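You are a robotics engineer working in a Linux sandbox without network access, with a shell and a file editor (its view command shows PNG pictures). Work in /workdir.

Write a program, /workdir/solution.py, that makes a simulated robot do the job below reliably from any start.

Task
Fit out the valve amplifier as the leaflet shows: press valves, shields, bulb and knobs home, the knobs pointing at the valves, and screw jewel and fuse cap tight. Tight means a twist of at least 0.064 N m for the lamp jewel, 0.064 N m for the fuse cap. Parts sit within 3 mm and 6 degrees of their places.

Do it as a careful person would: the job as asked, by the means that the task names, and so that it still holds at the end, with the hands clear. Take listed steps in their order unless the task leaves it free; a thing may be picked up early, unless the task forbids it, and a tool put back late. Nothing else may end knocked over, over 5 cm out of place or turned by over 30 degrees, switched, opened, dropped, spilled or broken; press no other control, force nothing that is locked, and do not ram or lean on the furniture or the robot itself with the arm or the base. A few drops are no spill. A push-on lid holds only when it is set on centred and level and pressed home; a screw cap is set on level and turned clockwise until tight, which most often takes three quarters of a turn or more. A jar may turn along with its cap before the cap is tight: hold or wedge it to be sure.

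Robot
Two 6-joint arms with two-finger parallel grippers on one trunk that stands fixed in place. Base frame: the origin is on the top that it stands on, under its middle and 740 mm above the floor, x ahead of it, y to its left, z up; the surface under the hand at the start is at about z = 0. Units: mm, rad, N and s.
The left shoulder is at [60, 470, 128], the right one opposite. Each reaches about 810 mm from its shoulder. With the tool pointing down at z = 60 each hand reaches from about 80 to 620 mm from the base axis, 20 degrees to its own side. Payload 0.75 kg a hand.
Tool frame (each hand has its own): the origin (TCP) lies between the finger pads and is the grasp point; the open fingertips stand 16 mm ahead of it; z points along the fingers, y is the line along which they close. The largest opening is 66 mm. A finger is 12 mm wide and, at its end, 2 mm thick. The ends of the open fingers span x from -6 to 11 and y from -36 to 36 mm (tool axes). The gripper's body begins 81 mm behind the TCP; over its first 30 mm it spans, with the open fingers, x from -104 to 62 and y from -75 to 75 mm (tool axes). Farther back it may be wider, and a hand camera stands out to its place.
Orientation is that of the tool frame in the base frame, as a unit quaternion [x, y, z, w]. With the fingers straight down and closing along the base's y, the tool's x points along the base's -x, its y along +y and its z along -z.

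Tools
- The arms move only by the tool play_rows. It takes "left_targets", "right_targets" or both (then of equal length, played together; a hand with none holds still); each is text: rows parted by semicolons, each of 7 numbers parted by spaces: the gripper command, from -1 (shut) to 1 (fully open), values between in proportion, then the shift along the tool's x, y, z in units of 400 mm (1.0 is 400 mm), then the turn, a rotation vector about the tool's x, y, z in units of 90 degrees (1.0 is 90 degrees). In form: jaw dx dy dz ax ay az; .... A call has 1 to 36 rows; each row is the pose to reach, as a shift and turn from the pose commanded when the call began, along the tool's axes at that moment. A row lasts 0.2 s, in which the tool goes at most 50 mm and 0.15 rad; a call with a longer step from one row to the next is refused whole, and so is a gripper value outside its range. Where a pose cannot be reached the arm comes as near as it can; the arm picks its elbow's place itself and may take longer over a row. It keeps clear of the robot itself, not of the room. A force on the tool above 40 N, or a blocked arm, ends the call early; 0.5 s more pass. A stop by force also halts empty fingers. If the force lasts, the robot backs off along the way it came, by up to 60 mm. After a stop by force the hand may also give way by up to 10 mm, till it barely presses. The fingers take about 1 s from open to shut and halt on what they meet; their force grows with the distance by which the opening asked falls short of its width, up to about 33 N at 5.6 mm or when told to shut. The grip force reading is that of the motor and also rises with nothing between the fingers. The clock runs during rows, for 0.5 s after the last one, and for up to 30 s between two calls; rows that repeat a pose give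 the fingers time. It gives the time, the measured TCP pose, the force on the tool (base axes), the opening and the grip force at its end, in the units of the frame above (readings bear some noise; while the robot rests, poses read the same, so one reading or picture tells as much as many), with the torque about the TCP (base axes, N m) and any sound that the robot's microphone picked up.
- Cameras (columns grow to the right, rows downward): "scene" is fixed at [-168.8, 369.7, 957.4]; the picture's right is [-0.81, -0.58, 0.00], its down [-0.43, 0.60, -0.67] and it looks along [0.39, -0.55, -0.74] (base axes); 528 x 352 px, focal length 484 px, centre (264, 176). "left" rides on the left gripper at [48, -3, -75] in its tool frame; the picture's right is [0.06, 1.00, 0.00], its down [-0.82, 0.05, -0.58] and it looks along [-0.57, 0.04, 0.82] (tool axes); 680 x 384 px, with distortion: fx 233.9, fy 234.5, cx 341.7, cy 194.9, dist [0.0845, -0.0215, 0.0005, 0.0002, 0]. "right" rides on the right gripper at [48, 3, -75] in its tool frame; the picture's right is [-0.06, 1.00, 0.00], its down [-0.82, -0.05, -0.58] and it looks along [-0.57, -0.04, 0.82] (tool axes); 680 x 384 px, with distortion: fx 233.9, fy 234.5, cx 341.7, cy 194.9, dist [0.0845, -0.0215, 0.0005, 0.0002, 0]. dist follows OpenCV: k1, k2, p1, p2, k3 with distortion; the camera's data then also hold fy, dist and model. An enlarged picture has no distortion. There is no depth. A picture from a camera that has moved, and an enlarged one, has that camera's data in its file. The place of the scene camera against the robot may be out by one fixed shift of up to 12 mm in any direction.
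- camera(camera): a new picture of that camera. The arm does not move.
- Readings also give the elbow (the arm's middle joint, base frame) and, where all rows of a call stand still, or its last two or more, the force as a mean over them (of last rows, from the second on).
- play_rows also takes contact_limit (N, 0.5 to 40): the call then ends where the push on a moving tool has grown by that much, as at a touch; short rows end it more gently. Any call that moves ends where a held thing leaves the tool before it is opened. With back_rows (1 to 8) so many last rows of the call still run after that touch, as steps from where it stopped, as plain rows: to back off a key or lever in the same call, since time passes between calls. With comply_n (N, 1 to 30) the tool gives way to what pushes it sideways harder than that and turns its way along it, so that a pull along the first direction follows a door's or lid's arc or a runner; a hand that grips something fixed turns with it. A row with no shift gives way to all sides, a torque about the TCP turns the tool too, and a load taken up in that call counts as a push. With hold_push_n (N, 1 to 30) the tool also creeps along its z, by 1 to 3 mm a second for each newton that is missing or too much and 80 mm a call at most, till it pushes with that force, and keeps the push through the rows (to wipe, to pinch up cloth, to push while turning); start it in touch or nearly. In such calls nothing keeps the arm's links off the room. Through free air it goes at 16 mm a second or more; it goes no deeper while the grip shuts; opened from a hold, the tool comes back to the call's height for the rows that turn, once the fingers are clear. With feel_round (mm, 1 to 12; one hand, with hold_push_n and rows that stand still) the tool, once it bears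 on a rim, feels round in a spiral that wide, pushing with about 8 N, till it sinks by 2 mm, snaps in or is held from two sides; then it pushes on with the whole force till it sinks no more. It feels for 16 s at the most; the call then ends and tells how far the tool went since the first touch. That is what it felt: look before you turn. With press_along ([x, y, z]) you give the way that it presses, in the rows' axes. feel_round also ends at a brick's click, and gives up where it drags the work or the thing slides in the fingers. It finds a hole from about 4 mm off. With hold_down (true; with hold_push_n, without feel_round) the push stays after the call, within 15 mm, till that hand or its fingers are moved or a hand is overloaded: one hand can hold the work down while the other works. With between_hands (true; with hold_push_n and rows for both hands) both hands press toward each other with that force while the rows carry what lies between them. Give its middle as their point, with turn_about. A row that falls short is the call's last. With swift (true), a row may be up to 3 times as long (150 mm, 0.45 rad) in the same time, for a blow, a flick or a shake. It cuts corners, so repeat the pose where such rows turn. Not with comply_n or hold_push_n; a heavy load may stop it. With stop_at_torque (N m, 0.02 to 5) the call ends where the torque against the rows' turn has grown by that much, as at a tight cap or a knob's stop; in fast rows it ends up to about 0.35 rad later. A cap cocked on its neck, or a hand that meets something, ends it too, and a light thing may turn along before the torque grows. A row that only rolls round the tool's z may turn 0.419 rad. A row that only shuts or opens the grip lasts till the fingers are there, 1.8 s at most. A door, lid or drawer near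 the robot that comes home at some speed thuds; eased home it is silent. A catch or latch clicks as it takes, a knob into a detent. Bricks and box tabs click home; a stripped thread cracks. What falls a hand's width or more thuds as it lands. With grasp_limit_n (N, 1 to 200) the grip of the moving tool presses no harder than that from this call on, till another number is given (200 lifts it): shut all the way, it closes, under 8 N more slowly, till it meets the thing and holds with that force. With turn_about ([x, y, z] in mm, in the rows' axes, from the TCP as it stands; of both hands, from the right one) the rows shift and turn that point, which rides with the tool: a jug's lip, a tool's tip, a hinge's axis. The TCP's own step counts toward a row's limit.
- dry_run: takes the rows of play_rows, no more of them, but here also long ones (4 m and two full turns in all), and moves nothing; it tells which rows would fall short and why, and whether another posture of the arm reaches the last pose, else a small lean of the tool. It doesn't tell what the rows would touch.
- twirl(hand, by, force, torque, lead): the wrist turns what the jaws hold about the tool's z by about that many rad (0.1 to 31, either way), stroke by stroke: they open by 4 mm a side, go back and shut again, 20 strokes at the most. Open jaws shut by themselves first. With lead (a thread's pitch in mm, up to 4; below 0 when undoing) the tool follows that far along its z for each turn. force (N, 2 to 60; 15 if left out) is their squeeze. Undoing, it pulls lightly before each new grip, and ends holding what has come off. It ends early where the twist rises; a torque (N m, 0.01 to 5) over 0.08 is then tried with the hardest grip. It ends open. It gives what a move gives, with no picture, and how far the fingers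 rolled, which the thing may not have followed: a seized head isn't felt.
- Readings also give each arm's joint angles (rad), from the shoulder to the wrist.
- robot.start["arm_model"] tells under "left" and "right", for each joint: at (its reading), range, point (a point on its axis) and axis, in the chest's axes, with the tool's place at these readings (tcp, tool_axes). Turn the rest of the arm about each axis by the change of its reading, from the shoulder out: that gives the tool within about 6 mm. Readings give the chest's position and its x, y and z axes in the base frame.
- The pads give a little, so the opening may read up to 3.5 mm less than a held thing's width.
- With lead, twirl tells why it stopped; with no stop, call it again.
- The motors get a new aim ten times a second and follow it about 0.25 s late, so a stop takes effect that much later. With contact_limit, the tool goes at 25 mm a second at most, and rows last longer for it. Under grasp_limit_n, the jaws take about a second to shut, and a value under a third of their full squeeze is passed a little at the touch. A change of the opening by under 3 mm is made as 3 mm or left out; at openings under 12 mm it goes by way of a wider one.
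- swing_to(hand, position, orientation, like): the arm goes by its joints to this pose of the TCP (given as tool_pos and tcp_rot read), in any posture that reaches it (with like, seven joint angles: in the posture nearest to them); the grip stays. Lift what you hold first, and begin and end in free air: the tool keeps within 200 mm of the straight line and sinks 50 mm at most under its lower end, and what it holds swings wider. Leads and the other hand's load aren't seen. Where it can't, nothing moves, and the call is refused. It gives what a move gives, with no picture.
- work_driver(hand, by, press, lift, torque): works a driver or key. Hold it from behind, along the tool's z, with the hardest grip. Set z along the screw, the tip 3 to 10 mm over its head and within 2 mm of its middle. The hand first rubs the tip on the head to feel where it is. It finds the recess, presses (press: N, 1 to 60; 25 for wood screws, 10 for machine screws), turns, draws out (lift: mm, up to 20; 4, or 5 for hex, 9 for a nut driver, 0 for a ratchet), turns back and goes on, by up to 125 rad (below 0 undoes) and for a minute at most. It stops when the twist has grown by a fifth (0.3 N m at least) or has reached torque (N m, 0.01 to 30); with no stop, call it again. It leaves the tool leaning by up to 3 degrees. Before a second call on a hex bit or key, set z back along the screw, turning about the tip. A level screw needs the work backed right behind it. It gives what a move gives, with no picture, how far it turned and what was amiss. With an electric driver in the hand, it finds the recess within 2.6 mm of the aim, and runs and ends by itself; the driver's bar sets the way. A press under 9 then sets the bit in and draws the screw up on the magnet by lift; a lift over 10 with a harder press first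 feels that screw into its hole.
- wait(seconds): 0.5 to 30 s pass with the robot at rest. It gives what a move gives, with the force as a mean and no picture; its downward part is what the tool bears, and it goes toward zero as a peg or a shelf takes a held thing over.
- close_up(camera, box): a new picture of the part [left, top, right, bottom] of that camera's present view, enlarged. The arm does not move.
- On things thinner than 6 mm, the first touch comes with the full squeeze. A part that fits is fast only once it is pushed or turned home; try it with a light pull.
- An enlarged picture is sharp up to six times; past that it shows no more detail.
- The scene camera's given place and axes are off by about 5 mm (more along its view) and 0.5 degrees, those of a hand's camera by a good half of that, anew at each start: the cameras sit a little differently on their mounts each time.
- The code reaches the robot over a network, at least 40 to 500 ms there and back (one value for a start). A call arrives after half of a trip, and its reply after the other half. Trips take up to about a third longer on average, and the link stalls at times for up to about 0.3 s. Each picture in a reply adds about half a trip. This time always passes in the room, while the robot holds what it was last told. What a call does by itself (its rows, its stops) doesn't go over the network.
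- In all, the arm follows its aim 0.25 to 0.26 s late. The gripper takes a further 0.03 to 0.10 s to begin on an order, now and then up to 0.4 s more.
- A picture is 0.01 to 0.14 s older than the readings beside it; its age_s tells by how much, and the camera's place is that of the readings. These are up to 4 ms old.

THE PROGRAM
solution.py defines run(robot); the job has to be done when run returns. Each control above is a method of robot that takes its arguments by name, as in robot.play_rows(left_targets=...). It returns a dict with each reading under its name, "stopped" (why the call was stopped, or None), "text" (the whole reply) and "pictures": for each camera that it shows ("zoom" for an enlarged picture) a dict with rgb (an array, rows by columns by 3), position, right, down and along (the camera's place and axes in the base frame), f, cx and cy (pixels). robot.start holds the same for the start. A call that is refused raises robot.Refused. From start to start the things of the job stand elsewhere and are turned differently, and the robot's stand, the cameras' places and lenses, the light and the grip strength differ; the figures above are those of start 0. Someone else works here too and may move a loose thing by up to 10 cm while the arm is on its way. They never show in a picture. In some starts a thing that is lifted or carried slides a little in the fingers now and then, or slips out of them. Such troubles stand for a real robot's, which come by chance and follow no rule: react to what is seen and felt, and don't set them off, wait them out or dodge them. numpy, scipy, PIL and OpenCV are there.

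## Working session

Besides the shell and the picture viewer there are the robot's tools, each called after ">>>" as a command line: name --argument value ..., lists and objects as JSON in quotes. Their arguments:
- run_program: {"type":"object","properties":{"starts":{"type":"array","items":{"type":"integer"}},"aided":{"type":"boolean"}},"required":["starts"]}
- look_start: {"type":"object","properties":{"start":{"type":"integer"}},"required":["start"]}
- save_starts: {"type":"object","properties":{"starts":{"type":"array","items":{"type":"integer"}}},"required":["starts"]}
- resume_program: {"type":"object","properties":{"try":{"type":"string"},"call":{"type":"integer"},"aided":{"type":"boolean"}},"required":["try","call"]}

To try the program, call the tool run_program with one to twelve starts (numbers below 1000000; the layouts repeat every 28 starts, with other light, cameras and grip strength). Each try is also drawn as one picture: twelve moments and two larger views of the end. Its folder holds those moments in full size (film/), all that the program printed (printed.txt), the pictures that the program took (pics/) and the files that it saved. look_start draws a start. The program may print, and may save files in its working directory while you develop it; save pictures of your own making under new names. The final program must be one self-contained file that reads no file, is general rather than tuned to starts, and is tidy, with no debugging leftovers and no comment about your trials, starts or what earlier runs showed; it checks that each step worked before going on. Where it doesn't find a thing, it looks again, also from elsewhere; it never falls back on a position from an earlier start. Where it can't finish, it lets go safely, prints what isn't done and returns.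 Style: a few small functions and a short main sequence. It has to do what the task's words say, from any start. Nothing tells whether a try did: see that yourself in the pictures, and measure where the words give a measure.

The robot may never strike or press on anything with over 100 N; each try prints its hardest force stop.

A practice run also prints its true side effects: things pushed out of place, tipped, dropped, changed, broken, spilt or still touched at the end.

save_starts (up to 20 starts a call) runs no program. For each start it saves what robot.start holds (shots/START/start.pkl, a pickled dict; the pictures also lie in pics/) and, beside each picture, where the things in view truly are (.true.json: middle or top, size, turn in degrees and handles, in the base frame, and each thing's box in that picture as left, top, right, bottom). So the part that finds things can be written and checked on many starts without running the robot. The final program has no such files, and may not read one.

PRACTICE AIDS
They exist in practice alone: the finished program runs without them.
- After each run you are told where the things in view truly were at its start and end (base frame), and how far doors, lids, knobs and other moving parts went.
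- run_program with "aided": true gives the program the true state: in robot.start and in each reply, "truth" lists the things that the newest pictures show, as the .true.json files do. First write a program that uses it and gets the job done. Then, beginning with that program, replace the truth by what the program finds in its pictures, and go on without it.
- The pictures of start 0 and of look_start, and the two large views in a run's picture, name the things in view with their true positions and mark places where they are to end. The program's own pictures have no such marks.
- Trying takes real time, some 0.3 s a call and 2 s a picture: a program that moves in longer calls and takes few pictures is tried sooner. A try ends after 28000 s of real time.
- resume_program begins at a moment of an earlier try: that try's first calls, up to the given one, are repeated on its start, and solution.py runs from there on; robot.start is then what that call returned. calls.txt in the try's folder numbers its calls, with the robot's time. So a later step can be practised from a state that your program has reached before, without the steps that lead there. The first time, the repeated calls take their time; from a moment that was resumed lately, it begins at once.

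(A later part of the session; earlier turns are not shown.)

```bash
cd /workdir && sed -n 1,420p solution.py
```

```text
"""Fits out the valve amplifier with the right arm and its hand camera.

Lengths are in mm. Places are given in the chassis frame: its origin lies on the chassis top in the
row of sockets, x runs from the front panel to the valves, y along the row and z up. A stance is
(x, y, z, yaw, pitch): where the working point of the hand is, and how the hand is turned and leans
outward, in degrees.
"""
import re
from contextlib import suppress
from dataclasses import dataclass

import cv2
import numpy as np
from numpy.linalg import inv, norm
from scipy.optimize import least_squares
from scipy.spatial.transform import Rotation


class Trouble(Exception):
    """A step that could not be done."""


# ---------------------------------------------------------------- geometry

def pose_of(turn=(0, 0, 0), shift=(0, 0, 0)):
    """The 4x4 pose with this rotation vector and translation."""
    pose = np.eye(4)
    pose[:3, :3], pose[:3, 3] = cv2.Rodrigues(np.array(turn, float))[0], shift
    return pose


def pose_from_axes(axes, position):
    return pose_of(Rotation.from_matrix(np.transpose(axes)).as_rotvec(), position)


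def turn_of(pose):
    return Rotation.from_matrix(pose[:3, :3]).as_rotvec()


def apply(pose, points):
    return np.asarray(points, float) @ pose[:3, :3].T + pose[:3, 3]


def heading(vector):
    return np.degrees(np.arctan2(vector[1], vector[0]))


def wrap(degrees):
    return (degrees + 180) % 360 - 180


def upright(position, yaw=0):
    return pose_of((0, 0, np.radians(yaw)), position)


def tool_pose(stance, tip, roll=0):
    """The pose of the tool whose point tip is at the stance, tilted sideways by roll radians."""
    lean = pose_of((roll, 0, 0)) @ pose_of((0, np.radians(180 - stance[4]), 0))
    return upright(stance[:3], stance[3]) @ lean @ pose_of(shift=-np.asarray(tip))


def stance_of(tool, tip):
    return np.r_[apply(tool, tip), heading(tool[:3, 1]) - 90, np.degrees(np.arctan2(-tool[2, 0], -tool[2, 2]))]


def raised(stance, height):
    return stance + np.array([0, 0, height, 0, 0])


# ---------------------------------------------------------------- what things look like
# An edge list has one row for each point: place, tangent (the inside lies to its left) and the
# weights on red, green and blue by which the inside exceeds the outside.

LIGHT, DARK = np.full(3, 1 / 3), np.full(3, -1 / 3)
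REDDER, YELLOWER, BLUER = (0.6, -1, 0), (0.5, 0.7, -1), (-1.5, -1.5, 3)
SILVER, MICA, GLASS, SMOKE = (170, 165, 155), (110, 103, 93), (170, 158, 140), (112, 98, 80)
STEEL, SLATE, BLACK = (138, 131, 114), (54, 52, 50), (46, 38, 29)
RUBY, BROWN, CREAM = (173, 46, 44), (80, 47, 24), (200, 188, 148)

TABLE = -51.5
SMALL_SOCKETS = [(0, 126), (0, 80), (0, 34)]
LARGE_SOCKETS = [(0, -18), (0, -70), (0, -124)]
SHAFTS = [(-56.1, y) for y in (128, 84, 40, -4, -48)]
PILOT, FUSE_HOLDER = (-56.1, -91), (-56.1, -133)


def arc(centre, radius, count, colour, first=0, last=360):
    angles = np.radians(np.linspace(first, last, count, endpoint=False))
    cos, sin, flat = np.cos(angles), np.sin(angles), np.zeros(count)
    return np.c_[centre + radius * np.c_[cos, sin, flat], -sin, cos, flat, np.tile(colour, (count, 1))]


def line(start, end, count, colour):
    way = np.subtract(end, start)
    points = start + (np.arange(count)[:, None] + 0.5) / count * way
    return np.c_[points, np.tile(np.r_[way / norm(way), colour], (count, 1))]


def chassis_edges():
    """Socket rims and flanges, the red panel, the shafts with their marks and the lamp holder."""
    edges = [arc((*PILOT, 11), 9.6, 24, LIGHT)]
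    for sockets, height, rim, flange in ((SMALL_SOCKETS, 9.4, 10.65, 15.6), (LARGE_SOCKETS, 15.4, 16.05, 20.15)):
        for socket in sockets:
            edges += [arc((*socket, height), rim, 40, LIGHT), arc((*socket, 0.8), flange, 16, BLUER, 90, 270)]
    panel = [(-29.1, -151.7, 0), (-29.1, 151.7, 0), (-78.8, 151.7, 0), (-78.8, -151.7, 0)]
    edges += [line(panel[k - 1], panel[k], (20, 100)[k % 2], REDDER) for k in range(4)]
    for x, y in SHAFTS:
        edges += [arc((x, y, 12.5), 3, 8, YELLOWER, -90, 90),
                  line((-36, y + 0.4, 0), (-31, y + 0.4, 0), 5, DARK),
                  line((-31, y - 0.4, 0), (-36, y - 0.4, 0), 5, DARK)]
    return np.concatenate(edges)


def finger_edges(opening):
    """The outer side, the end and the inner side of both fingers, in the tool frame."""
    sides = [((16.12, 19.6, -23.77), (8.52, 4.4, 12.52), 24), ((7.79, -0.09, 16), (0.6, -0.14, 16), 4),
             ((-2.43, 0.1, 12.71), (-22.04, 5.67, -39.89), 30)]
    finger = np.concatenate([line(*side, DARK) for side in sides])
    finger[:, 1] += opening / 2
    return np.r_[finger, finger * (1, -1, 1, -1, 1, -1, 1, 1, 1)]


def lathe(*profile):
    """The points of a convex round solid, from (height, radius) pairs."""
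    return np.concatenate([arc((0, 0, z), radius, 36, LIGHT)[:, :3] for z, radius in profile])


def prism(half_plan, *heights):
    """The points of a convex solid that is mirrored about its x axis."""
    return np.array([(x, side * y, z) for x, y in half_plan for side in (1, -1) for z in heights], float)


@dataclass(eq=False)
class Kind:
    """A kind of part. Its own frame has the origin in the middle of its foot."""
    name: str
    places: list      # where on the chassis the parts go
    lookout: tuple    # the stance from which its stock is seen
    foot: float       # height of the foot over the table while it is in stock
    radius: float
    height: float
    grasp: float      # height of the pads' middle over the foot
    width: float      # the opening that a good grip reads
    entry: float      # height of the foot when it first meets its place
    home: float       # height of the foot when it is in, before any screwing
    fixing: str       # "snap", "drop" or "screw"
    solids: list      # (points, colour) from the top down; one with no colour only hides the rest
    force: float = 7  # newtons that it is pressed with at the most
    drag: float = 0   # newtons that it may take to lead it in
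    hole: float = 0   # width of the hole in its top
    pointed: bool = False
    bulged: bool = False  # whether its glass lets it roll sideways between the pads

    @property
    def gape(self):
        """How far the fingers open to take it."""
        return self.width + (17 if self.pointed else 13)

    @property
    def span(self):
        """How far the fingers open to pass round it whichever way it points."""
        return 2 * self.radius + 8

    @property
    def pitch(self):
        """The lean of the hand that suits it best."""
        return 20 if self.fixing == "screw" else 0

    @property
    def depth(self):
        return self.entry - self.home

    @property
    def tall(self):
        """Whether a push on its foot easily swivels it between the fingers."""
        return self.height > 50

    def swivel(self, roll, lean, turn=0):
        """Its motion when it rolls, leans and turns by these angles about the point between the pads."""
        return pose_of((roll, lean, turn), (0, 0, self.grasp)) @ pose_of(shift=(0, 0, -self.grasp))


OVER_TRAY, OVER_BOARD, OVER_KNOBS = (-70, 105, 210, 90, 25), (5, -135, 250, -90, 18), (-205, -5, 240, 0, 5)
OCTAL_MICA, OCTAL_BASE = lathe((44.5, 13.6)), lathe((14.5, 15.6), (35, 16))

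KINDS = [
    Kind("small valve", SMALL_SOCKETS, OVER_TRAY, 13, 10.5, 59, 23, 19.2, 9.4, 0.7, "snap", [
        (lathe((47.8, 10.4), (53, 8.9), (56, 6), (57, 2)), SILVER), (lathe((40, 9.3)), MICA),
        (lathe((9.5, 10.4), (47.5, 10.4)), SMOKE)], force=24, drag=13),
    Kind("shield", SMALL_SOCKETS, OVER_BOARD, 8, 12.9, 64, 45, 23.8, 60, 0, "snap", [
        (lathe((64, 6.9)), BLACK), (lathe((64, 12.9)), SILVER)], force=30, drag=3, hole=16),
    Kind("power valve", LARGE_SOCKETS[:2], OVER_TRAY, 6, 16, 86, 48, 27.6, 15.4, 0, "snap", [
        (lathe((76.5, 14.6), (82.6, 12.6), (86, 4)), SILVER), (lathe((46, 11), (70, 13.6)), None),
        (OCTAL_MICA, MICA), (OCTAL_BASE, BLACK)], force=30, drag=10),
    Kind("rectifier", LARGE_SOCKETS[2:], OVER_TRAY, 6, 18.5, 101, 60, 35.4, 15.4, 0, "snap", [
        (lathe((92.3, 13.5), (98.7, 11), (101, 4)), SILVER), (lathe((46, 11), (86, 13)), None),
        (OCTAL_MICA, MICA), (OCTAL_BASE, BROWN)], force=30, drag=10, bulged=True),
    Kind("bulb", [PILOT], OVER_BOARD, 8, 5, 27, 20, 8.7, 11, -1.5, "snap", [
        (lathe((14.1, 4.7), (17.2, 5.2), (23.6, 5.1), (27.2, 3.1)), GLASS), (lathe((10.8, 6)), BROWN)], force=22),
    Kind("jewel", [PILOT], OVER_BOARD, 8, 10.3, 24, 13, 19.8, 25.5, 12, "screw", [
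        (lathe((16.7, 8.6), (18.7, 8.7), (23.5, 5.3), (24, 1)), RUBY)]),
    Kind("fuse", [FUSE_HOLDER], OVER_BOARD, 8, 3.1, 32, 26, 5.1, 17, -1.8, "drop", [
        (lathe((31.6, 3.1), (32, 2.5)), SILVER), (lathe((11, 3), (31.4, 3)), GLASS)]),
    Kind("fuse cap", [FUSE_HOLDER], OVER_BOARD, 8, 9.5, 18, 12, 17.7, 30, 19.5, "screw", [
        (lathe((18, 9.5)), SLATE), (lathe((1, 9.4), (18, 9.5)), BLACK)]),
    Kind("knob", SHAFTS, OVER_KNOBS, 0, 19, 16, 12.5, 10.3, 12.5, 3.4, "snap", [
        (prism([(1, 0.5), (17.4, 0.5)], 16), BLACK),
        (prism([(-12.7, 4), (-1, 5.4), (3, 5.3), (18.7, 1.1)], 1, 15.5), CREAM),
        (lathe((0, 10), (4.2, 10)), CREAM)], force=26, drag=5, pointed=True),
]


# ---------------------------------------------------------------- seeing

def tone(colours):
    """Colours in a space where brightness counts for less than hue."""
    logs = np.log(colours + 10)
    return logs - 0.7 * logs.mean(-1, keepdims=True)


class Picture:
    """A picture from the hand camera. Points are given to it in the camera's frame."""

    def __init__(self, shot, joints, opening):
        self.colours = cv2.GaussianBlur(shot["rgb"].astype(np.float32), (0, 0), 0.7)
        self.focal = np.array([shot["f"], shot.get("fy", shot["f"])])
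        self.centre = np.array([shot["cx"], shot["cy"]]) - 0.5
        self.distortion = shot.get("dist", (0, 0))[:2]
        self.joints, self.opening = joints, opening
        self.camera = np.eye(4)

    def project(self, points):
        flat = points[..., :2] / np.maximum(points[..., 2:], 1)
        squared = np.minimum(flat[..., :1] ** 2 + flat[..., 1:] ** 2, 2.8)
        bend = 1 + self.distortion[0] * squared + self.distortion[1] * squared ** 2
        return flat * bend * self.focal + self.centre

    def sample(self, pixels):
        """Colours at a 2-D array of pixels; NaN where nothing can be seen."""
        return cv2.remap(self.colours, pixels.astype(np.float32), None, cv2.INTER_LINEAR, borderValue=[np.nan] * 3)

    def hide(self, points):
        hull = cv2.convexHull(self.project(points).astype(np.int32))
        cv2.fillConvexPoly(self.colours, hull, [np.nan] * 3)

    def trace(self, edges, pose):
        """The pixels of the edges of a thing at this pose, and their outward normals."""
        pixels = self.project(apply(pose, edges[:, :3]))
        along = self.project(apply(pose, edges[:, :3] + 0.05 * edges[:, 3:6])) - pixels
        return pixels, np.c_[-along[:, 1], along[:, 0]] / (norm(along, axis=1)[:, None] + 1e-12)

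    def steps(self, edges, pose, reach, least):
        """The strongest colour step within reach pixels across each edge point, where there is one."""
        pixels, normals = self.trace(edges, pose)
        offsets = np.arange(-reach - 1.5, reach + 1.51, 0.5)
        across = pixels[:, None] + offsets[:, None] * normals[:, None]
        along = (normals[:, ::-1] * (1, -1))[:, None]
        colours = sum(self.sample(across + k * along) for k in (-1.2, 0, 1.2)) / 3
        profile = np.einsum("nsc,nc->ns", colours, edges[:, 6:])
        drop = profile[:, :-4] - profile[:, 4:]
        best = np.clip(np.nan_to_num(drop).argmax(1), 1, drop.shape[1] - 2)
        before, peak, after = (drop[np.arange(len(best)), best + k] for k in (-1, 0, 1))
        fraction = np.clip(0.5 * (before - after) / np.minimum(before - 2 * peak + after, -1e-6), -1, 1)
        found = (peak > least) & (peak >= before) & (peak >= after)
        spots = pixels + (offsets[best + 2] + fraction / 2)[:, None] * normals
        return edges[found, :3], spots[found], normals[found]

    def outline(self, kind, pose, count):
        """The visible outline of a part at this pose, as an edge list with colours for weights."""
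        edges, covers = [], []
        for points, colour in kind.solids:
            pixels = self.project(apply(pose, points)).astype(np.float32)
            hull = cv2.convexHull(pixels, clockwise=True, returnPoints=False)[:, 0]
            if colour is not None:
                ring = np.r_[hull, hull[0]]
                run = np.r_[0, np.cumsum(norm(np.diff(pixels[ring], axis=0), axis=1))]
                at = (np.arange(count) + 0.5) / count * run[-1]
                side = np.searchsorted(run, at) - 1
                way = points[ring[side + 1]] - points[ring[side]]
                places = points[ring[side]] + way * ((at - run[side]) / np.diff(run)[side])[:, None]
                seen = [all(cv2.pointPolygonTest(cover, tuple(pixel), True) < -1 for cover in covers)
                        for pixel in self.project(apply(pose, places))]
                edges.append(np.c_[places, way / norm(way, axis=1)[:, None], np.tile(colour, (count, 1))][seen])
            covers.append(pixels[hull])
        return np.concatenate(edges)

    def likeness(self, kind, pose, shifts=((0, 0, 0),), slack=0.0):
        """How well (up to 1) a part shows at each shift along its own axes, give or take slack mm."""
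        pose = inv(self.camera) @ pose
        edges = self.outline(kind, pose, 32)
        gap = max(1.5, slack * self.focal[0] / max(pose[2, 3], 1)) * self.trace(edges, pose)[1]
        pixels = self.project(apply(pose, edges[:, :3]) + (shifts @ pose[:3, :3].T)[:, None])
        wanted = tone(edges[:, 6:]).astype(np.float32)
        inside, outside = (norm(tone(self.sample(pixels + side * gap)) - wanted, axis=2) for side in (-1, 1))
        return np.nan_to_num(np.clip((outside - inside) / (0.05 + inside / 2), -1, 1)).mean(1)

    def crispness(self, kind, pose):
        """How much (up to 1) of a part's outline lies on sharp edges, whatever their colours."""
        pose = inv(self.camera) @ pose
        pixels, normals = self.trace(self.outline(kind, pose, 32), pose)
        gap = max(1.5, 0.4 * self.focal[0] / pose[2, 3]) * normals
        tones = tone(self.sample(pixels + np.multiply.outer((-3, -1, 1, 3), gap)))
        inner, across, outer = norm(np.diff(tones, axis=0), axis=2)
        sharp = np.clip((across - np.minimum(inner, outer)) / 0.08, -1, 1)
        return np.nansum(sharp) / max(np.isfinite(sharp).sum(), len(sharp) / 2)

    def contrasts(self, kind, pose):
        """The outline of a part, weighted by how its colours differ from what lies around it."""
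        edges = self.outline(kind, pose, 64)
        pixels, normals = self.trace(edges, pose)
        around = self.sample((pixels + 1.5 * self.focal[0] / pose[2, 3] * normals)[None])[0]
        edges[:, 6:] = (edges[:, 6:] - around) / (norm(edges[:, 6:] - around, axis=1)[:, None] + 1)
        return edges


def fit(views, place, spread, reaches, least=8):
    """Finds the parameters for which a thing at place(parameters) lies on the edges in the pictures.

    views are pairs of a picture and a function that gives the edge list for a pose; spread is the
    parameters' prior spread about zero. Returns them, their covariance and how many points agree.
    """
    spread = np.array(spread, float)
    values = np.zeros(len(spread))
    for reach in reaches:
        poses = [place(values + change) for change in np.r_[[0 * spread], np.diag(1e-3 * spread)]]
        errors = []
        for picture, shape in views:
            points, spots, normals = picture.steps(shape(poses[0]), poses[0], reach, least)
            errors.append([((picture.project(apply(pose, points)) - spots) * normals).sum(1) for pose in poses])
        errors = np.concatenate(errors, axis=1)
        error, slope = errors[0], (errors[1:] - errors[0]).T / 1e-3
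        step, scale = np.zeros(len(spread)), max(reach / 3, 0.4)
        for soft in (1.5, 1.5, 1, 1, 1, 1):
            weight = 1 / (1 + ((error + slope @ step) / (scale * soft)) ** 2) ** 2 / (2 * scale) ** 2
            normal = slope.T @ (weight[:, None] * slope) + np.eye(len(spread))
            step = -np.linalg.solve(normal, slope.T @ (weight * error) + values / spread)
        values = values + step * spread
    return values, inv(normal) * np.outer(spread, spread), np.sum(np.abs(error + slope @ step) < 0.7)


def grid(*spans):
    """All combinations of the values from -extent to extent, for each (extent, step)."""
    axes = [step * np.arange(-round(extent / step), round(extent / step) + 1) for extent, step in spans]
    return np.stack(np.meshgrid(*axes, indexing="ij"), -1).reshape(-1, len(axes))


def score_of(match):
    return match[0]


def search(picture, kind, pose, shifts, turns, slack):
    """The best match among these shifts and turns from the pose: (likeness, pose)."""
    turns = turns if kind.pointed else [0]
    scores = np.array([picture.likeness(kind, pose @ upright((0, 0, 0), turn), shifts, slack) for turn in turns])
    turn, shift = np.unravel_index(scores.argmax(), scores.shape)
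    return scores.max(), pose @ upright((0, 0, 0), turns[turn]) @ pose_of(shift=shifts[shift])


def refine(picture, kind, pose, spread, tilt=1e-4):
    """Fits a part from near this pose: (likeness, pose). It may shift by about spread mm along its axes and tilt."""
    def moved(values):
        return pose @ pose_of(shift=values[:3]) @ kind.swivel(*values[3:] * (kind.bulged, 1, kind.pointed))

    to_camera = inv(picture.camera)
    pixel = picture.focal[0] / apply(to_camera @ pose, (0, 0, kind.grasp))[2]
    reaches = np.maximum(pixel * np.array([1.5, 1, 0.6, 0.4, 0.3]), 1.2)
    views = [(picture, lambda seen: picture.contrasts(kind, seen))]
    best = moved(fit(views, lambda values: to_camera @ moved(values), (*spread, tilt / 2, tilt, 0.2), reaches)[0])
    return picture.likeness(kind, best, slack=0.4)[0], best


def best_match(picture, kind, guesses, spread, tilt=1e-4):
    """The best of the fits from these poses: (likeness plus crispness, pose)."""
    matches = [refine(picture, kind, guess, spread, tilt) for guess in guesses]
    return max(((likeness + picture.crispness(kind, pose), pose) for likeness, pose in matches), key=score_of)


def sightings(picture, kind, foot):
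    """Parts of this kind anywhere on the table in view, the likeliest first: (likeness, pose)."""
    cells = grid((330, 30), (420, 30), (0, 1)) + (-45, 0, TABLE + foot)
    pixels = picture.project(apply(inv(picture.camera), cells))
    in_view = (np.abs(pixels - (340, 192)) < (360, 212)).all(1)
    on_chassis = (np.abs(cells[:, :2]) < (70, 145)).all(1)
    cells, shifts = cells[in_view & ~on_chassis], grid((15, 2), (15, 2), (0, 1))
    rough = [search(picture, kind, upright(cell), shifts, range(0, 360, 30), 1.5) for cell in cells]
    found = []
    for _, pose in sorted(rough, key=score_of, reverse=True)[:4 * len(kind.places) + 4]:
        pose = search(picture, kind, pose, grid((10, 1), (10, 1), (0, 1)), range(-30, 211, 15), 0.7)[1]
        found.append(refine(picture, kind, pose, (2, 2, 0.1)))
    kept = []
    for likeness, pose in sorted(found, key=score_of, reverse=True):
        if all(norm(pose[:2, 3] - other[:2, 3]) > 20 for _, other in kept):
            kept.append((likeness, pose))
    return kept


def red_panel(picture):
    """The rough pose of the chassis, from its red panel seen in plan."""
    plan = grid((300, 2), (400, 2), (0, 1)) + (380, -220, -TABLE)
    pixels = picture.project(apply(inv(picture.camera), plan)).reshape(301, 401, 2)
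    red, green, blue = picture.sample(pixels).transpose(2, 0, 1)
    mask = ((red > 1.3 * green) & (red * blue > 1.25 * green ** 2)).astype(np.float32)
    matches = []
    for yaw in range(-40, 41, 2):
        local = apply(upright((0, 0, 0), -yaw), grid((170, 2), (170, 2), (0, 1)))
        beyond = (np.abs(local[:, :2]) - (25, 152)).max(1).reshape(171, 171)
        panel, border = beyond < 0, (beyond > 0) & (beyond < 14)
        score = cv2.filter2D(mask, -1, panel / panel.sum() - border / border.sum(), borderType=cv2.BORDER_CONSTANT)
        matches.append((score.max(), upright(plan[score.argmax()], yaw) @ pose_of(shift=(54, 0, 0))))
    return max(matches, key=score_of)


# ---------------------------------------------------------------- the arm

JOINTS = [0, 1, 3, 4, 5, 6]                        # the readings that belong to real joints
STIFFNESS = np.array([70, 270, 270, 55, 120, 20])  # N m a radian
PADS, FINGERTIPS, WRIST = np.array([3.0, 0, 12]), (3.5, 0, 16), (0, 0, -200)
REACH = 595                                        # from the shoulder to the wrist
MOST_PITCH = 40                                    # a greater lean straightens the wrist
CLEAR = 124                                        # the height at which the hand passes over everything
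```

```bash
cd /workdir && sed -n 420,800p solution.py
```

```text
CLEAR = 124                                        # the height at which the hand passes over everything
FINGER = np.array([(-1.2, -0.3, 16), (7.8, -0.3, 16), (-1.2, 3.5, 16), (8.3, 3.5, 16),
                   (-26, 6.7, -50), (18.2, 6.7, -34), (19, 25, -34), (-26, 30, -50)])


class Kinematics:
    def __init__(self, start):
        model = start["arm_model"]["right"]
        chest = pose_from_axes(start["chest axes"], start["chest position"])
        axes = np.array(model["axis"])[JOINTS] @ chest[:3, :3].T
        self.axes = axes / norm(axes, axis=1)[:, None]
        self.points = apply(chest, np.array(model["point"])[JOINTS])
        self.at, self.limits = np.array(model["at"])[JOINTS], np.array(model["range"])[JOINTS]
        self.tool = chest @ pose_from_axes(model["tool_axes"], model["tcp"])

    def forward(self, joints):
        """The tool's pose and Jacobian."""
        pose, axes, points = np.eye(4), [], []
        for axis, point, angle in zip(self.axes, self.points, joints - self.at):
            axes.append(pose[:3, :3] @ axis)
            points.append(apply(pose, point))
            pose = pose @ pose_of(axis * angle, point) @ pose_of(shift=-point)
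        pose = pose @ self.tool
        return pose, np.r_[np.cross(axes, pose[:3, 3] - points).T, np.transpose(axes)]

    def inverse(self, goal, joints):
        """The joint angles near these that put the tool at the goal."""
        for _ in range(60):
            pose, jacobian = self.forward(joints)
            error = np.r_[goal[:3, 3] - pose[:3, 3], 200 * turn_of(goal @ inv(pose))]
            if norm(error) < 0.01:
                break
            jacobian[3:] *= 200
            step = np.linalg.solve(jacobian.T @ jacobian + 25 * np.eye(6), jacobian.T @ error)
            joints = np.clip(joints + step * min(1, 0.4 / np.abs(step).max()), *self.limits.T)
        return joints


class Arm:
    """The right arm, moved by where it truly is rather than by where it reads."""

    def __init__(self, robot):
        self.robot, self.kinematics = robot, Kinematics(robot.start)
        self.chassis = np.eye(4)       # the chassis frame in the base frame
        self.offsets = np.zeros(6)     # true joint angles less their readings
        self.hand = pose_of(shift=(0, -0.3, -1.2))  # the true tool frame in that of the joints' model
        self.gains = np.ones(3)        # on red, green and blue, against the colour of light and camera
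        self.tip, self.roll, self.jaw = PADS, 0, 1.0
        self.sounds = []
        self.sense = np.zeros(6)       # the way that each joint turned last
        self.trim = np.zeros(3)        # the shift that makes up for the arm's error at this place
        self.read(robot.start)
        self.forget_goal()
        self.adrift = False            # whether a stop has changed the commanded pose
        self.lens = robot.start["pictures"]["right"]
        self.read_mount = self.mount = inv(self.reading) @ self.camera_reading(self.lens)

    @staticmethod
    def camera_reading(shot):
        return pose_from_axes([shot["right"], shot["down"], shot["along"]], shot["position"])

    def read(self, reply):
        self.reading = pose_of(Rotation.from_quat(reply["right_tcp_rot"]).as_rotvec(), reply["right_tool_pos"])
        self.joints = self.kinematics.inverse(self.reading, np.array(reply["right_joint angles"])[JOINTS])
        self.opening, self.stopped = reply["right_opening"], reply.get("stopped")
        self.force, self.twist = reply["right_contact_force"][2], reply["right_torque"][2]
        self.sounds += re.findall(r"\w+", " ".join(re.findall("heard: (.*)", reply.get("text", ""))))

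    def snapped(self):
        """Whether a snap was heard and no pop after it."""
        return [sound for sound in self.sounds if sound in ("snap", "pop")][-1:] == ["snap"]

    def forget_goal(self):
        self.command, self.goal, self.push = self.reading, self.stance(), 0

    def tool(self, joints):
        """The tool's true pose at these joint readings."""
        return inv(self.chassis) @ self.kinematics.forward(joints + self.offsets)[0] @ self.hand

    def stance(self):
        return self.unwound(stance_of(self.tool(self.joints), self.tip))

    def shoulder(self):
        return apply(inv(self.chassis), self.kinematics.points[1])

    def unwound(self, stance):
        """The same stance, with its yaw within half a turn of the way that the arm points."""
        way = heading(stance[:3] - self.shoulder())
        return np.r_[stance[:3], way + wrap(stance[3] - way), stance[4]]

    def within_reach(self, stance):
        """The stance, drawn toward the shoulder as far as the arm's length demands."""
        wrist = apply(tool_pose(stance, self.tip), WRIST) - self.shoulder()
        share = min(1, np.sqrt(REACH ** 2 - wrist[2] ** 2) / norm(wrist[:2]))
        return stance + np.r_[(share - 1) * wrist[:2], 0, 0, 0]

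    def work_at(self, tip, roll=0):
        """Makes this point of the tool frame the one that stances refer to, and sets the hand's sideways tilt."""
        self.goal = np.r_[apply(tool_pose(self.goal, self.tip, self.roll), tip), self.goal[3:]]
        self.tip, self.roll = np.array(tip, float), roll

    def play(self, poses, **options):
        """Plays tool poses, as they read."""
        for first in range(0, len(poses), 36):
            batch = poses[first:first + 36]
            steps = [inv(self.command) @ pose for pose in batch]
            rows = [np.r_[self.jaw, step[:3, 3] / 400, turn_of(step) / (np.pi / 2)] for step in steps]
            text = ";".join(" ".join(f"{value:.5f}" for value in row) for row in rows)
            self.read(self.robot.play_rows(right_targets=text, **options))
            self.command = batch[-1]
            if self.stopped:
                self.forget_goal()
                self.adrift = True
                break

    def feel(self):
        """Bears down lightly and feels round for a hole, then eases the sideways strain that this leaves."""
        self.play([self.command] * 3, hold_push_n=5, feel_round=4, press_along=(-self.command[2, :3]).tolist())
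        self.forget_goal()
        self.anchor()

    def grip(self, opening):
        self.jaw = np.clip(opening / 33 - 1, -1, 1)
        self.play([self.command])

    def aim(self, joints, push):
        """The pose to command so that the soft joints come to these readings and push down.

        Friction and weight leave each joint off its aim by some thousandths of a radian, by the way it turned last.
        """
        tool, jacobian = self.kinematics.forward(joints)
        lag_forward = np.array([-1, 2.5, 0, -1.5, -3, -2]) / 1000
        lag_back = np.array([1, -0.088 * jacobian[2, 1] - 8.6, 18, 1.5, 3, 2]) / 1000
        lag = (lag_forward + lag_back) / 2 + self.sense * (lag_forward - lag_back) / 2
        lever = (jacobian[2] + np.cross(jacobian[3:].T, tool[:3, :3] @ self.tip)[:, 2]) / 1000
        return self.kinematics.forward(joints - lag - lever * push / STIFFNESS)[0]

    def move(self, goal, step=30, push=0, rest=0, **options):
        """Goes straight to a stance in rows of step mm, to end pushing down with push newtons."""
        def joints_for(stance, near):
            pose = self.chassis @ tool_pose(self.within_reach(stance), self.tip, self.roll) @ inv(self.hand)
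            return self.kinematics.inverse(pose, near + self.offsets) - self.offsets

        goal = np.array(goal, float)
        way = goal - self.goal
        count = int(np.ceil(max(norm(way[:3]) / step, norm(way[3:]) / 6, abs(push - self.push) / 5, 1)))
        joints, poses = joints_for(self.goal, self.joints), [self.command]
        for share in np.arange(1, count + 1) / count:
            joints, before = joints_for(self.goal + share * way, joints), joints
            self.sense = np.clip(self.sense + (joints - before) / 0.001, -1, 1)
            trim = pose_of(shift=self.chassis[:3, :3] @ self.trim)
            poses += rows_between(poses[-1], trim @ self.aim(joints, self.push + share * (push - self.push)))
        self.goal, self.push = goal, push
        self.play(poses[1:] + poses[-1:] * rest, **options)

    def anchor(self):
        """Makes the robot's commanded pose known again, by naming it outright."""
        position, turn = self.command[:3, 3].tolist(), Rotation.from_matrix(self.command[:3, :3]).as_quat().tolist()
        posture = np.insert(self.joints, 2, 0).tolist()
        self.read(self.robot.swing_to(hand="right", position=position, orientation=turn, like=posture))
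        self.adrift = False

    def travel(self, goal):
        """Rises clear of everything and goes over a stance."""
        self.trim = np.zeros(3)
        if self.goal[2] < CLEAR - 5:
            self.move(raised(self.goal, CLEAR - self.goal[2]))
        if self.adrift:
            self.anchor()
        self.move(raised(np.array(goal, float), max(0, CLEAR - goal[2])), rest=1)

    def lower(self, goal, *heights):
        """Comes down through these heights over a stance, trimming away the error at each."""
        for height in heights:
            self.move(raised(goal, height), step=15)
            error = (raised(goal, height) - self.stance())[:3]
            if self.stopped or self.force > 25 or norm(error) > 30:
                raise Trouble("the hand is held back on its way down")
            self.trim = self.trim + error * (0.7, 0.7, 0.5)

    def look(self, box=None):
        """A picture of the whole view or of a box in it, with the fingers left in."""
        if box is None:
            shot = self.robot.camera(camera="right")["pictures"]["right"]
        else:
            shot = self.robot.close_up(camera="right", box=[int(edge) for edge in box])["pictures"]["zoom"]
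        joints = self.kinematics.inverse(self.camera_reading(shot) @ inv(self.read_mount), self.joints)
        picture = Picture(shot, joints, self.opening)
        picture.camera = self.tool(joints) @ self.mount
        picture.colours *= self.gains
        return picture

    def look_past_fingers(self, box):
        picture = self.look(box)
        for side in (1, -1):
            picture.hide(apply(inv(self.mount), (FINGER + (0, self.opening / 2, 0)) * (1, side, 1)))
        return picture

    def look_at(self, kind, pose, margin):
        """An enlarged picture of a part at this pose and of margin mm around it."""
        corners = grid(*[(kind.radius + margin,) * 2] * 2, (kind.height / 2,) * 2) + (0, 0, kind.height / 2)
        corners = apply(inv(self.tool(self.joints) @ self.mount) @ pose, corners)
        pixels = Picture(self.lens, self.joints, self.opening).project(corners)
        half = np.array([680, 384]) * np.clip(np.max(np.ptp(pixels, axis=0) / (1360, 768)), 0.1, 0.5)
        middle = np.clip((pixels.min(0) + pixels.max(0)) / 2, half, (680, 384) - half)
        return self.look_past_fingers(np.r_[middle - half, middle + half])


def rows_between(start, end):
    """Poses from start to end, no farther apart than a row can go."""
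    turn, shift = turn_of(end @ inv(start)), end[:3, 3] - start[:3, 3]
    count = int(max(norm(shift) / 46, norm(turn) / 0.14)) + 1
    return [pose_of(turn * share, start[:3, 3] + shift * share) @ pose_of(turn_of(start))
            for share in np.arange(1, count + 1) / count]


# ---------------------------------------------------------------- calibration

PIVOT = pose_of(shift=(0, 0, 100))  # a point ahead of the camera, about which its errors are reckoned


def find_mount(arm):
    """Finds where the camera sits on the hand, from the dark fingers against the wall."""
    arm.move((266, -527, 287, -50, 35), rest=1)
    views = []
    for opening in (66, 22, 44):
        arm.grip(opening)
        views.append((arm.look(), lambda _, edges=finger_edges(arm.opening): edges))
    arm.grip(66)

    def mount(values):
        return pose_of(values[:3], arm.read_mount[:3, 3] + values[3:]) @ pose_of(turn_of(arm.read_mount))

    spread, reaches = [0.006] * 3 + [5] * 3, (30, 25, 20, 12, 6, 3, 2, 1.2)
    values, _, agree = fit(views, lambda values: inv(mount(values)), spread, reaches, 15)
    if agree < 120:
        raise Trouble("the fingers were not found in the hand camera")
    arm.mount = mount(values)


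def find_chassis(arm):
    """Finds the chassis roughly and returns the picture that showed it."""
    for x, y in ((330, -240), (260, -200), (380, -300)):
        arm.move((x, y, 314, 0, 0), rest=1)
        picture = arm.look()
        score, chassis = red_panel(picture)
        if score > 0.3:
            arm.chassis = chassis
            arm.forget_goal()
            return picture
    raise Trouble("the chassis was not found")


def sight(picture, expected, extent):
    """Fits the chassis from first guesses up to extent mm off: (its pose from PIVOT, covariance, points that agree)."""
    edges, fits = chassis_edges(), []
    for x, y, roll in grid((extent, 12), (extent, 12), (extent / 170, 0.07)):
        guess = pose_of((0, 0, roll), (x, y, 0)) @ expected
        values, covariance, agree = fit([(picture, lambda _: edges)], lambda v: PIVOT @ pose_of(v[:3], v[3:]) @ guess,
                                        [0.05] * 3 + [9] * 3, (12, 9, 7, 5, 3, 2, 1.5, 1.2))
        fits.append((pose_of(values[:3], values[3:]) @ guess, covariance, agree))
    return max(fits, key=lambda result: result[2])


def colour_of_steel(picture, chassis):
    """How the bare strip behind the panel shows, with the chassis at this pose from the camera."""
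    strip = grid((3, 3), (140, 5), (0, 1)) - (24, 0, 0)
    return np.nanmedian(picture.sample(picture.project(apply(chassis, strip))[None])[0], axis=0)


def calibrate(arm):
    """Finds the chassis, the joints' offsets and the colour balance, from views of the chassis from all round."""
    find_mount(arm)
    picture = find_chassis(arm)
    chassis, hand, sights, colours = arm.chassis, arm.hand, [], []
    spread = np.array([0.1, 20, 20, 10, 0.002, 0.01, 0.01, 0.05, 0.03, 0.05] + [0.003] * 3 + [0.3] * 3)

    def misfit(scaled):
        values = scaled * spread
        arm.chassis = chassis @ pose_of((0, 0, values[0]), values[1:4])
        arm.offsets, arm.hand = values[4:10], hand @ arm.mount @ pose_of(values[10:13], values[13:]) @ inv(arm.mount)
        errors = [(weight, inv(seen @ arm.tool(joints) @ arm.mount @ PIVOT)) for joints, seen, weight in sights]
        return np.concatenate([scaled] + [weight @ np.r_[turn_of(error), error[:3, 3]] for weight, error in errors])

    scaled = np.zeros(len(spread))
    for stance in (None, (-25, -70, 134, -45, 0), (-142, -60, 116, 0, 30), (-77, -34, 115, 60, 25),
                   (-20, 30, 134, 80, 0), (-30, 70, 94, 10, 0), (-30, -60, 94, 0, 0)):
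        if stance:
            arm.move(stance, rest=1)
            picture = arm.look()
        expected = inv(arm.tool(picture.joints) @ arm.mount @ PIVOT)
        seen, covariance, agree = sight(picture, expected, 12 if len(sights) < 4 else 0)
        if agree >= 200:
            weight = np.linalg.cholesky(inv(2 * covariance + np.diag([0.0008] * 3 + [0.15] * 3) ** 2)).T
            sights.append((picture.joints, seen, weight))
            colours.append(colour_of_steel(picture, PIVOT @ seen))
            scaled = least_squares(misfit, scaled, loss="soft_l1", f_scale=2, max_nfev=8).x
            misfit(scaled)
            arm.goal = arm.stance()
    if len(sights) < 5:
        raise Trouble("the chassis was not seen well enough to work on it")
    arm.gains = STEEL / np.median(colours, axis=0)


# ---------------------------------------------------------------- room for the hand

ALL_ROUND, PITCHES = np.arange(0, 360, 10), range(-10, MOST_PITCH + 1, 10)


class Bench:
    """Where the parts are: (kind, pose) for the loose ones and for those that are fitted."""

    def __init__(self):
        self.loose, self.fitted = [], []
        self.tried = []  # the stances in which the hand has gone for parts

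    def wanted(self, kind):
        return len(kind.places) - sum(other is kind for other, _ in self.fitted)

    def missing(self, kind):
        return self.wanted(kind) - sum(other is kind for other, _ in self.loose)

    def obstacles(self, but):
        """Rounded boxes (x, y, half length, half width, rounding, top) for all that is not at but."""
        boxes = [(0, 0, 78, 151, 2, 0), (58, -75, 16, 39, 2, 48), (58, 71, 14, 29, 2, 38), (58, 131, 0, 0, 13, 48),
                 (-86, 117, 9, 16, 2, TABLE + 4), (-86, -117, 9, 16, 2, TABLE + 4)]
        for kind, pose in self.loose + self.fitted:
            if norm(pose[:2, 3] - but[:2]) > 8:
                discs = ((-7, 6.5), (0, 7), (8, 5), (15, 4)) if kind.pointed else ((0, kind.radius),)
                boxes += [(*apply(pose, (x, 0, 0))[:2], 0, 0, radius, pose[2, 3] + kind.height) for x, radius in discs]
        # The leaflet leans back behind the chassis, but not where a part stands.
        right = max([-330] + [pose[1, 3] + 50 for _, pose in self.loose if pose[0, 3] > 110 and pose[1, 3] < 0])
        for x in range(115, 260, 15):
            boxes.append((x + 100, (330 + right) / 2, 98, (330 - right) / 2, 2, TABLE + 1.8 * (x - 100)))
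        return np.array(boxes)


def hand_points(opening):
    """Points on the fingers, their rail, the camera and the motor block, in the tool frame."""
    points = [grid((22, 22), (79, 8), (0, 1)) + (0, 0, -73), grid((11, 11), (18, 9), (0, 1)) + (53, 0, -73),
              grid((27, 9), (32, 8), (0, 1)) + (-88, 0, -97)]
    for back in range(0, 90, 8):
        outside, half = min(2 + 0.42 * back, 26), min(4.5 + 0.38 * back, 29)
        middle = (3 - 0.05 * back, (opening + outside) / 2, 16 - back)
        section = grid((half, half / 2), (outside / 2, outside / 2), (0, 1)) + middle
        points += [section, section * (1, -1, 1)]
    return np.concatenate(points)


def clearance(arm, stance, hand, obstacles):
    """The hand's gap to the obstacles and the arm's base at a stance, or less where the arm is near its limits."""
    tool = tool_pose(stance, PADS)
    points = apply(tool, hand)[:, None]
    outside = np.maximum(np.abs(points[..., :2] - obstacles[:, :2]) - obstacles[:, 2:4], 0)
    beside, over = norm(outside, axis=2) - obstacles[:, 4], points[..., 2] - obstacles[:, 5]
    gap = np.where(over > 0, np.hypot(np.maximum(beside, 0), over), beside).min()
    wrist = apply(tool, WRIST) - arm.shoulder()
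    to_base = norm((points - arm.shoulder())[..., :2], axis=2).min() - 86
    stretch, fold = REACH + 5 - norm(wrist + (0, 0, 55)), norm(wrist[:2] * (1, 0.63)) - 120
    return min(gap, to_base, stretch, fold, 165 - abs(wrap(stance[3] - heading(wrist))))


def stances(arm, bench, kind, foot, yaws, pitch, opening):
    """(clearance, stance) for gripping a part that has its foot here, for each yaw."""
    hand, obstacles = hand_points(opening), bench.obstacles(foot)
    height = kind.grasp + kind.pointed * abs(pitch) / 15  # leaning fingers must still clear a knob's skirt
    options = [arm.unwound(np.r_[foot + (0, 0, height), yaw, pitch]) for yaw in yaws]
    return [(clearance(arm, stance, hand, obstacles), stance) for stance in options]


def best_stance(arm, bench, kind, pose, yaws, pitch, opening):
    """The roomiest and plainest of these stances at a part: (merit, clearance, stance)."""
    foot, merits = pose[:3, 3], []
    for gap, stance in stances(arm, bench, kind, foot, yaws, pitch, opening):
        awkward = abs(stance[3] - heading(foot - arm.shoulder())) / 50 + abs(pitch - kind.pitch) / 15
        askew = kind.pointed * abs(wrap(2 * (stance[3] - heading(pose[:3, 0])))) / 20
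        failed = sum(norm((stance - other) / (10, 10, 10, 25, 8)) < 1 for other in bench.tried)
        merits.append((min(gap, 7) + 3 * min(gap - 3, 0) - awkward - askew - 3 * failed, gap, stance))
    return max(merits, key=score_of)
```

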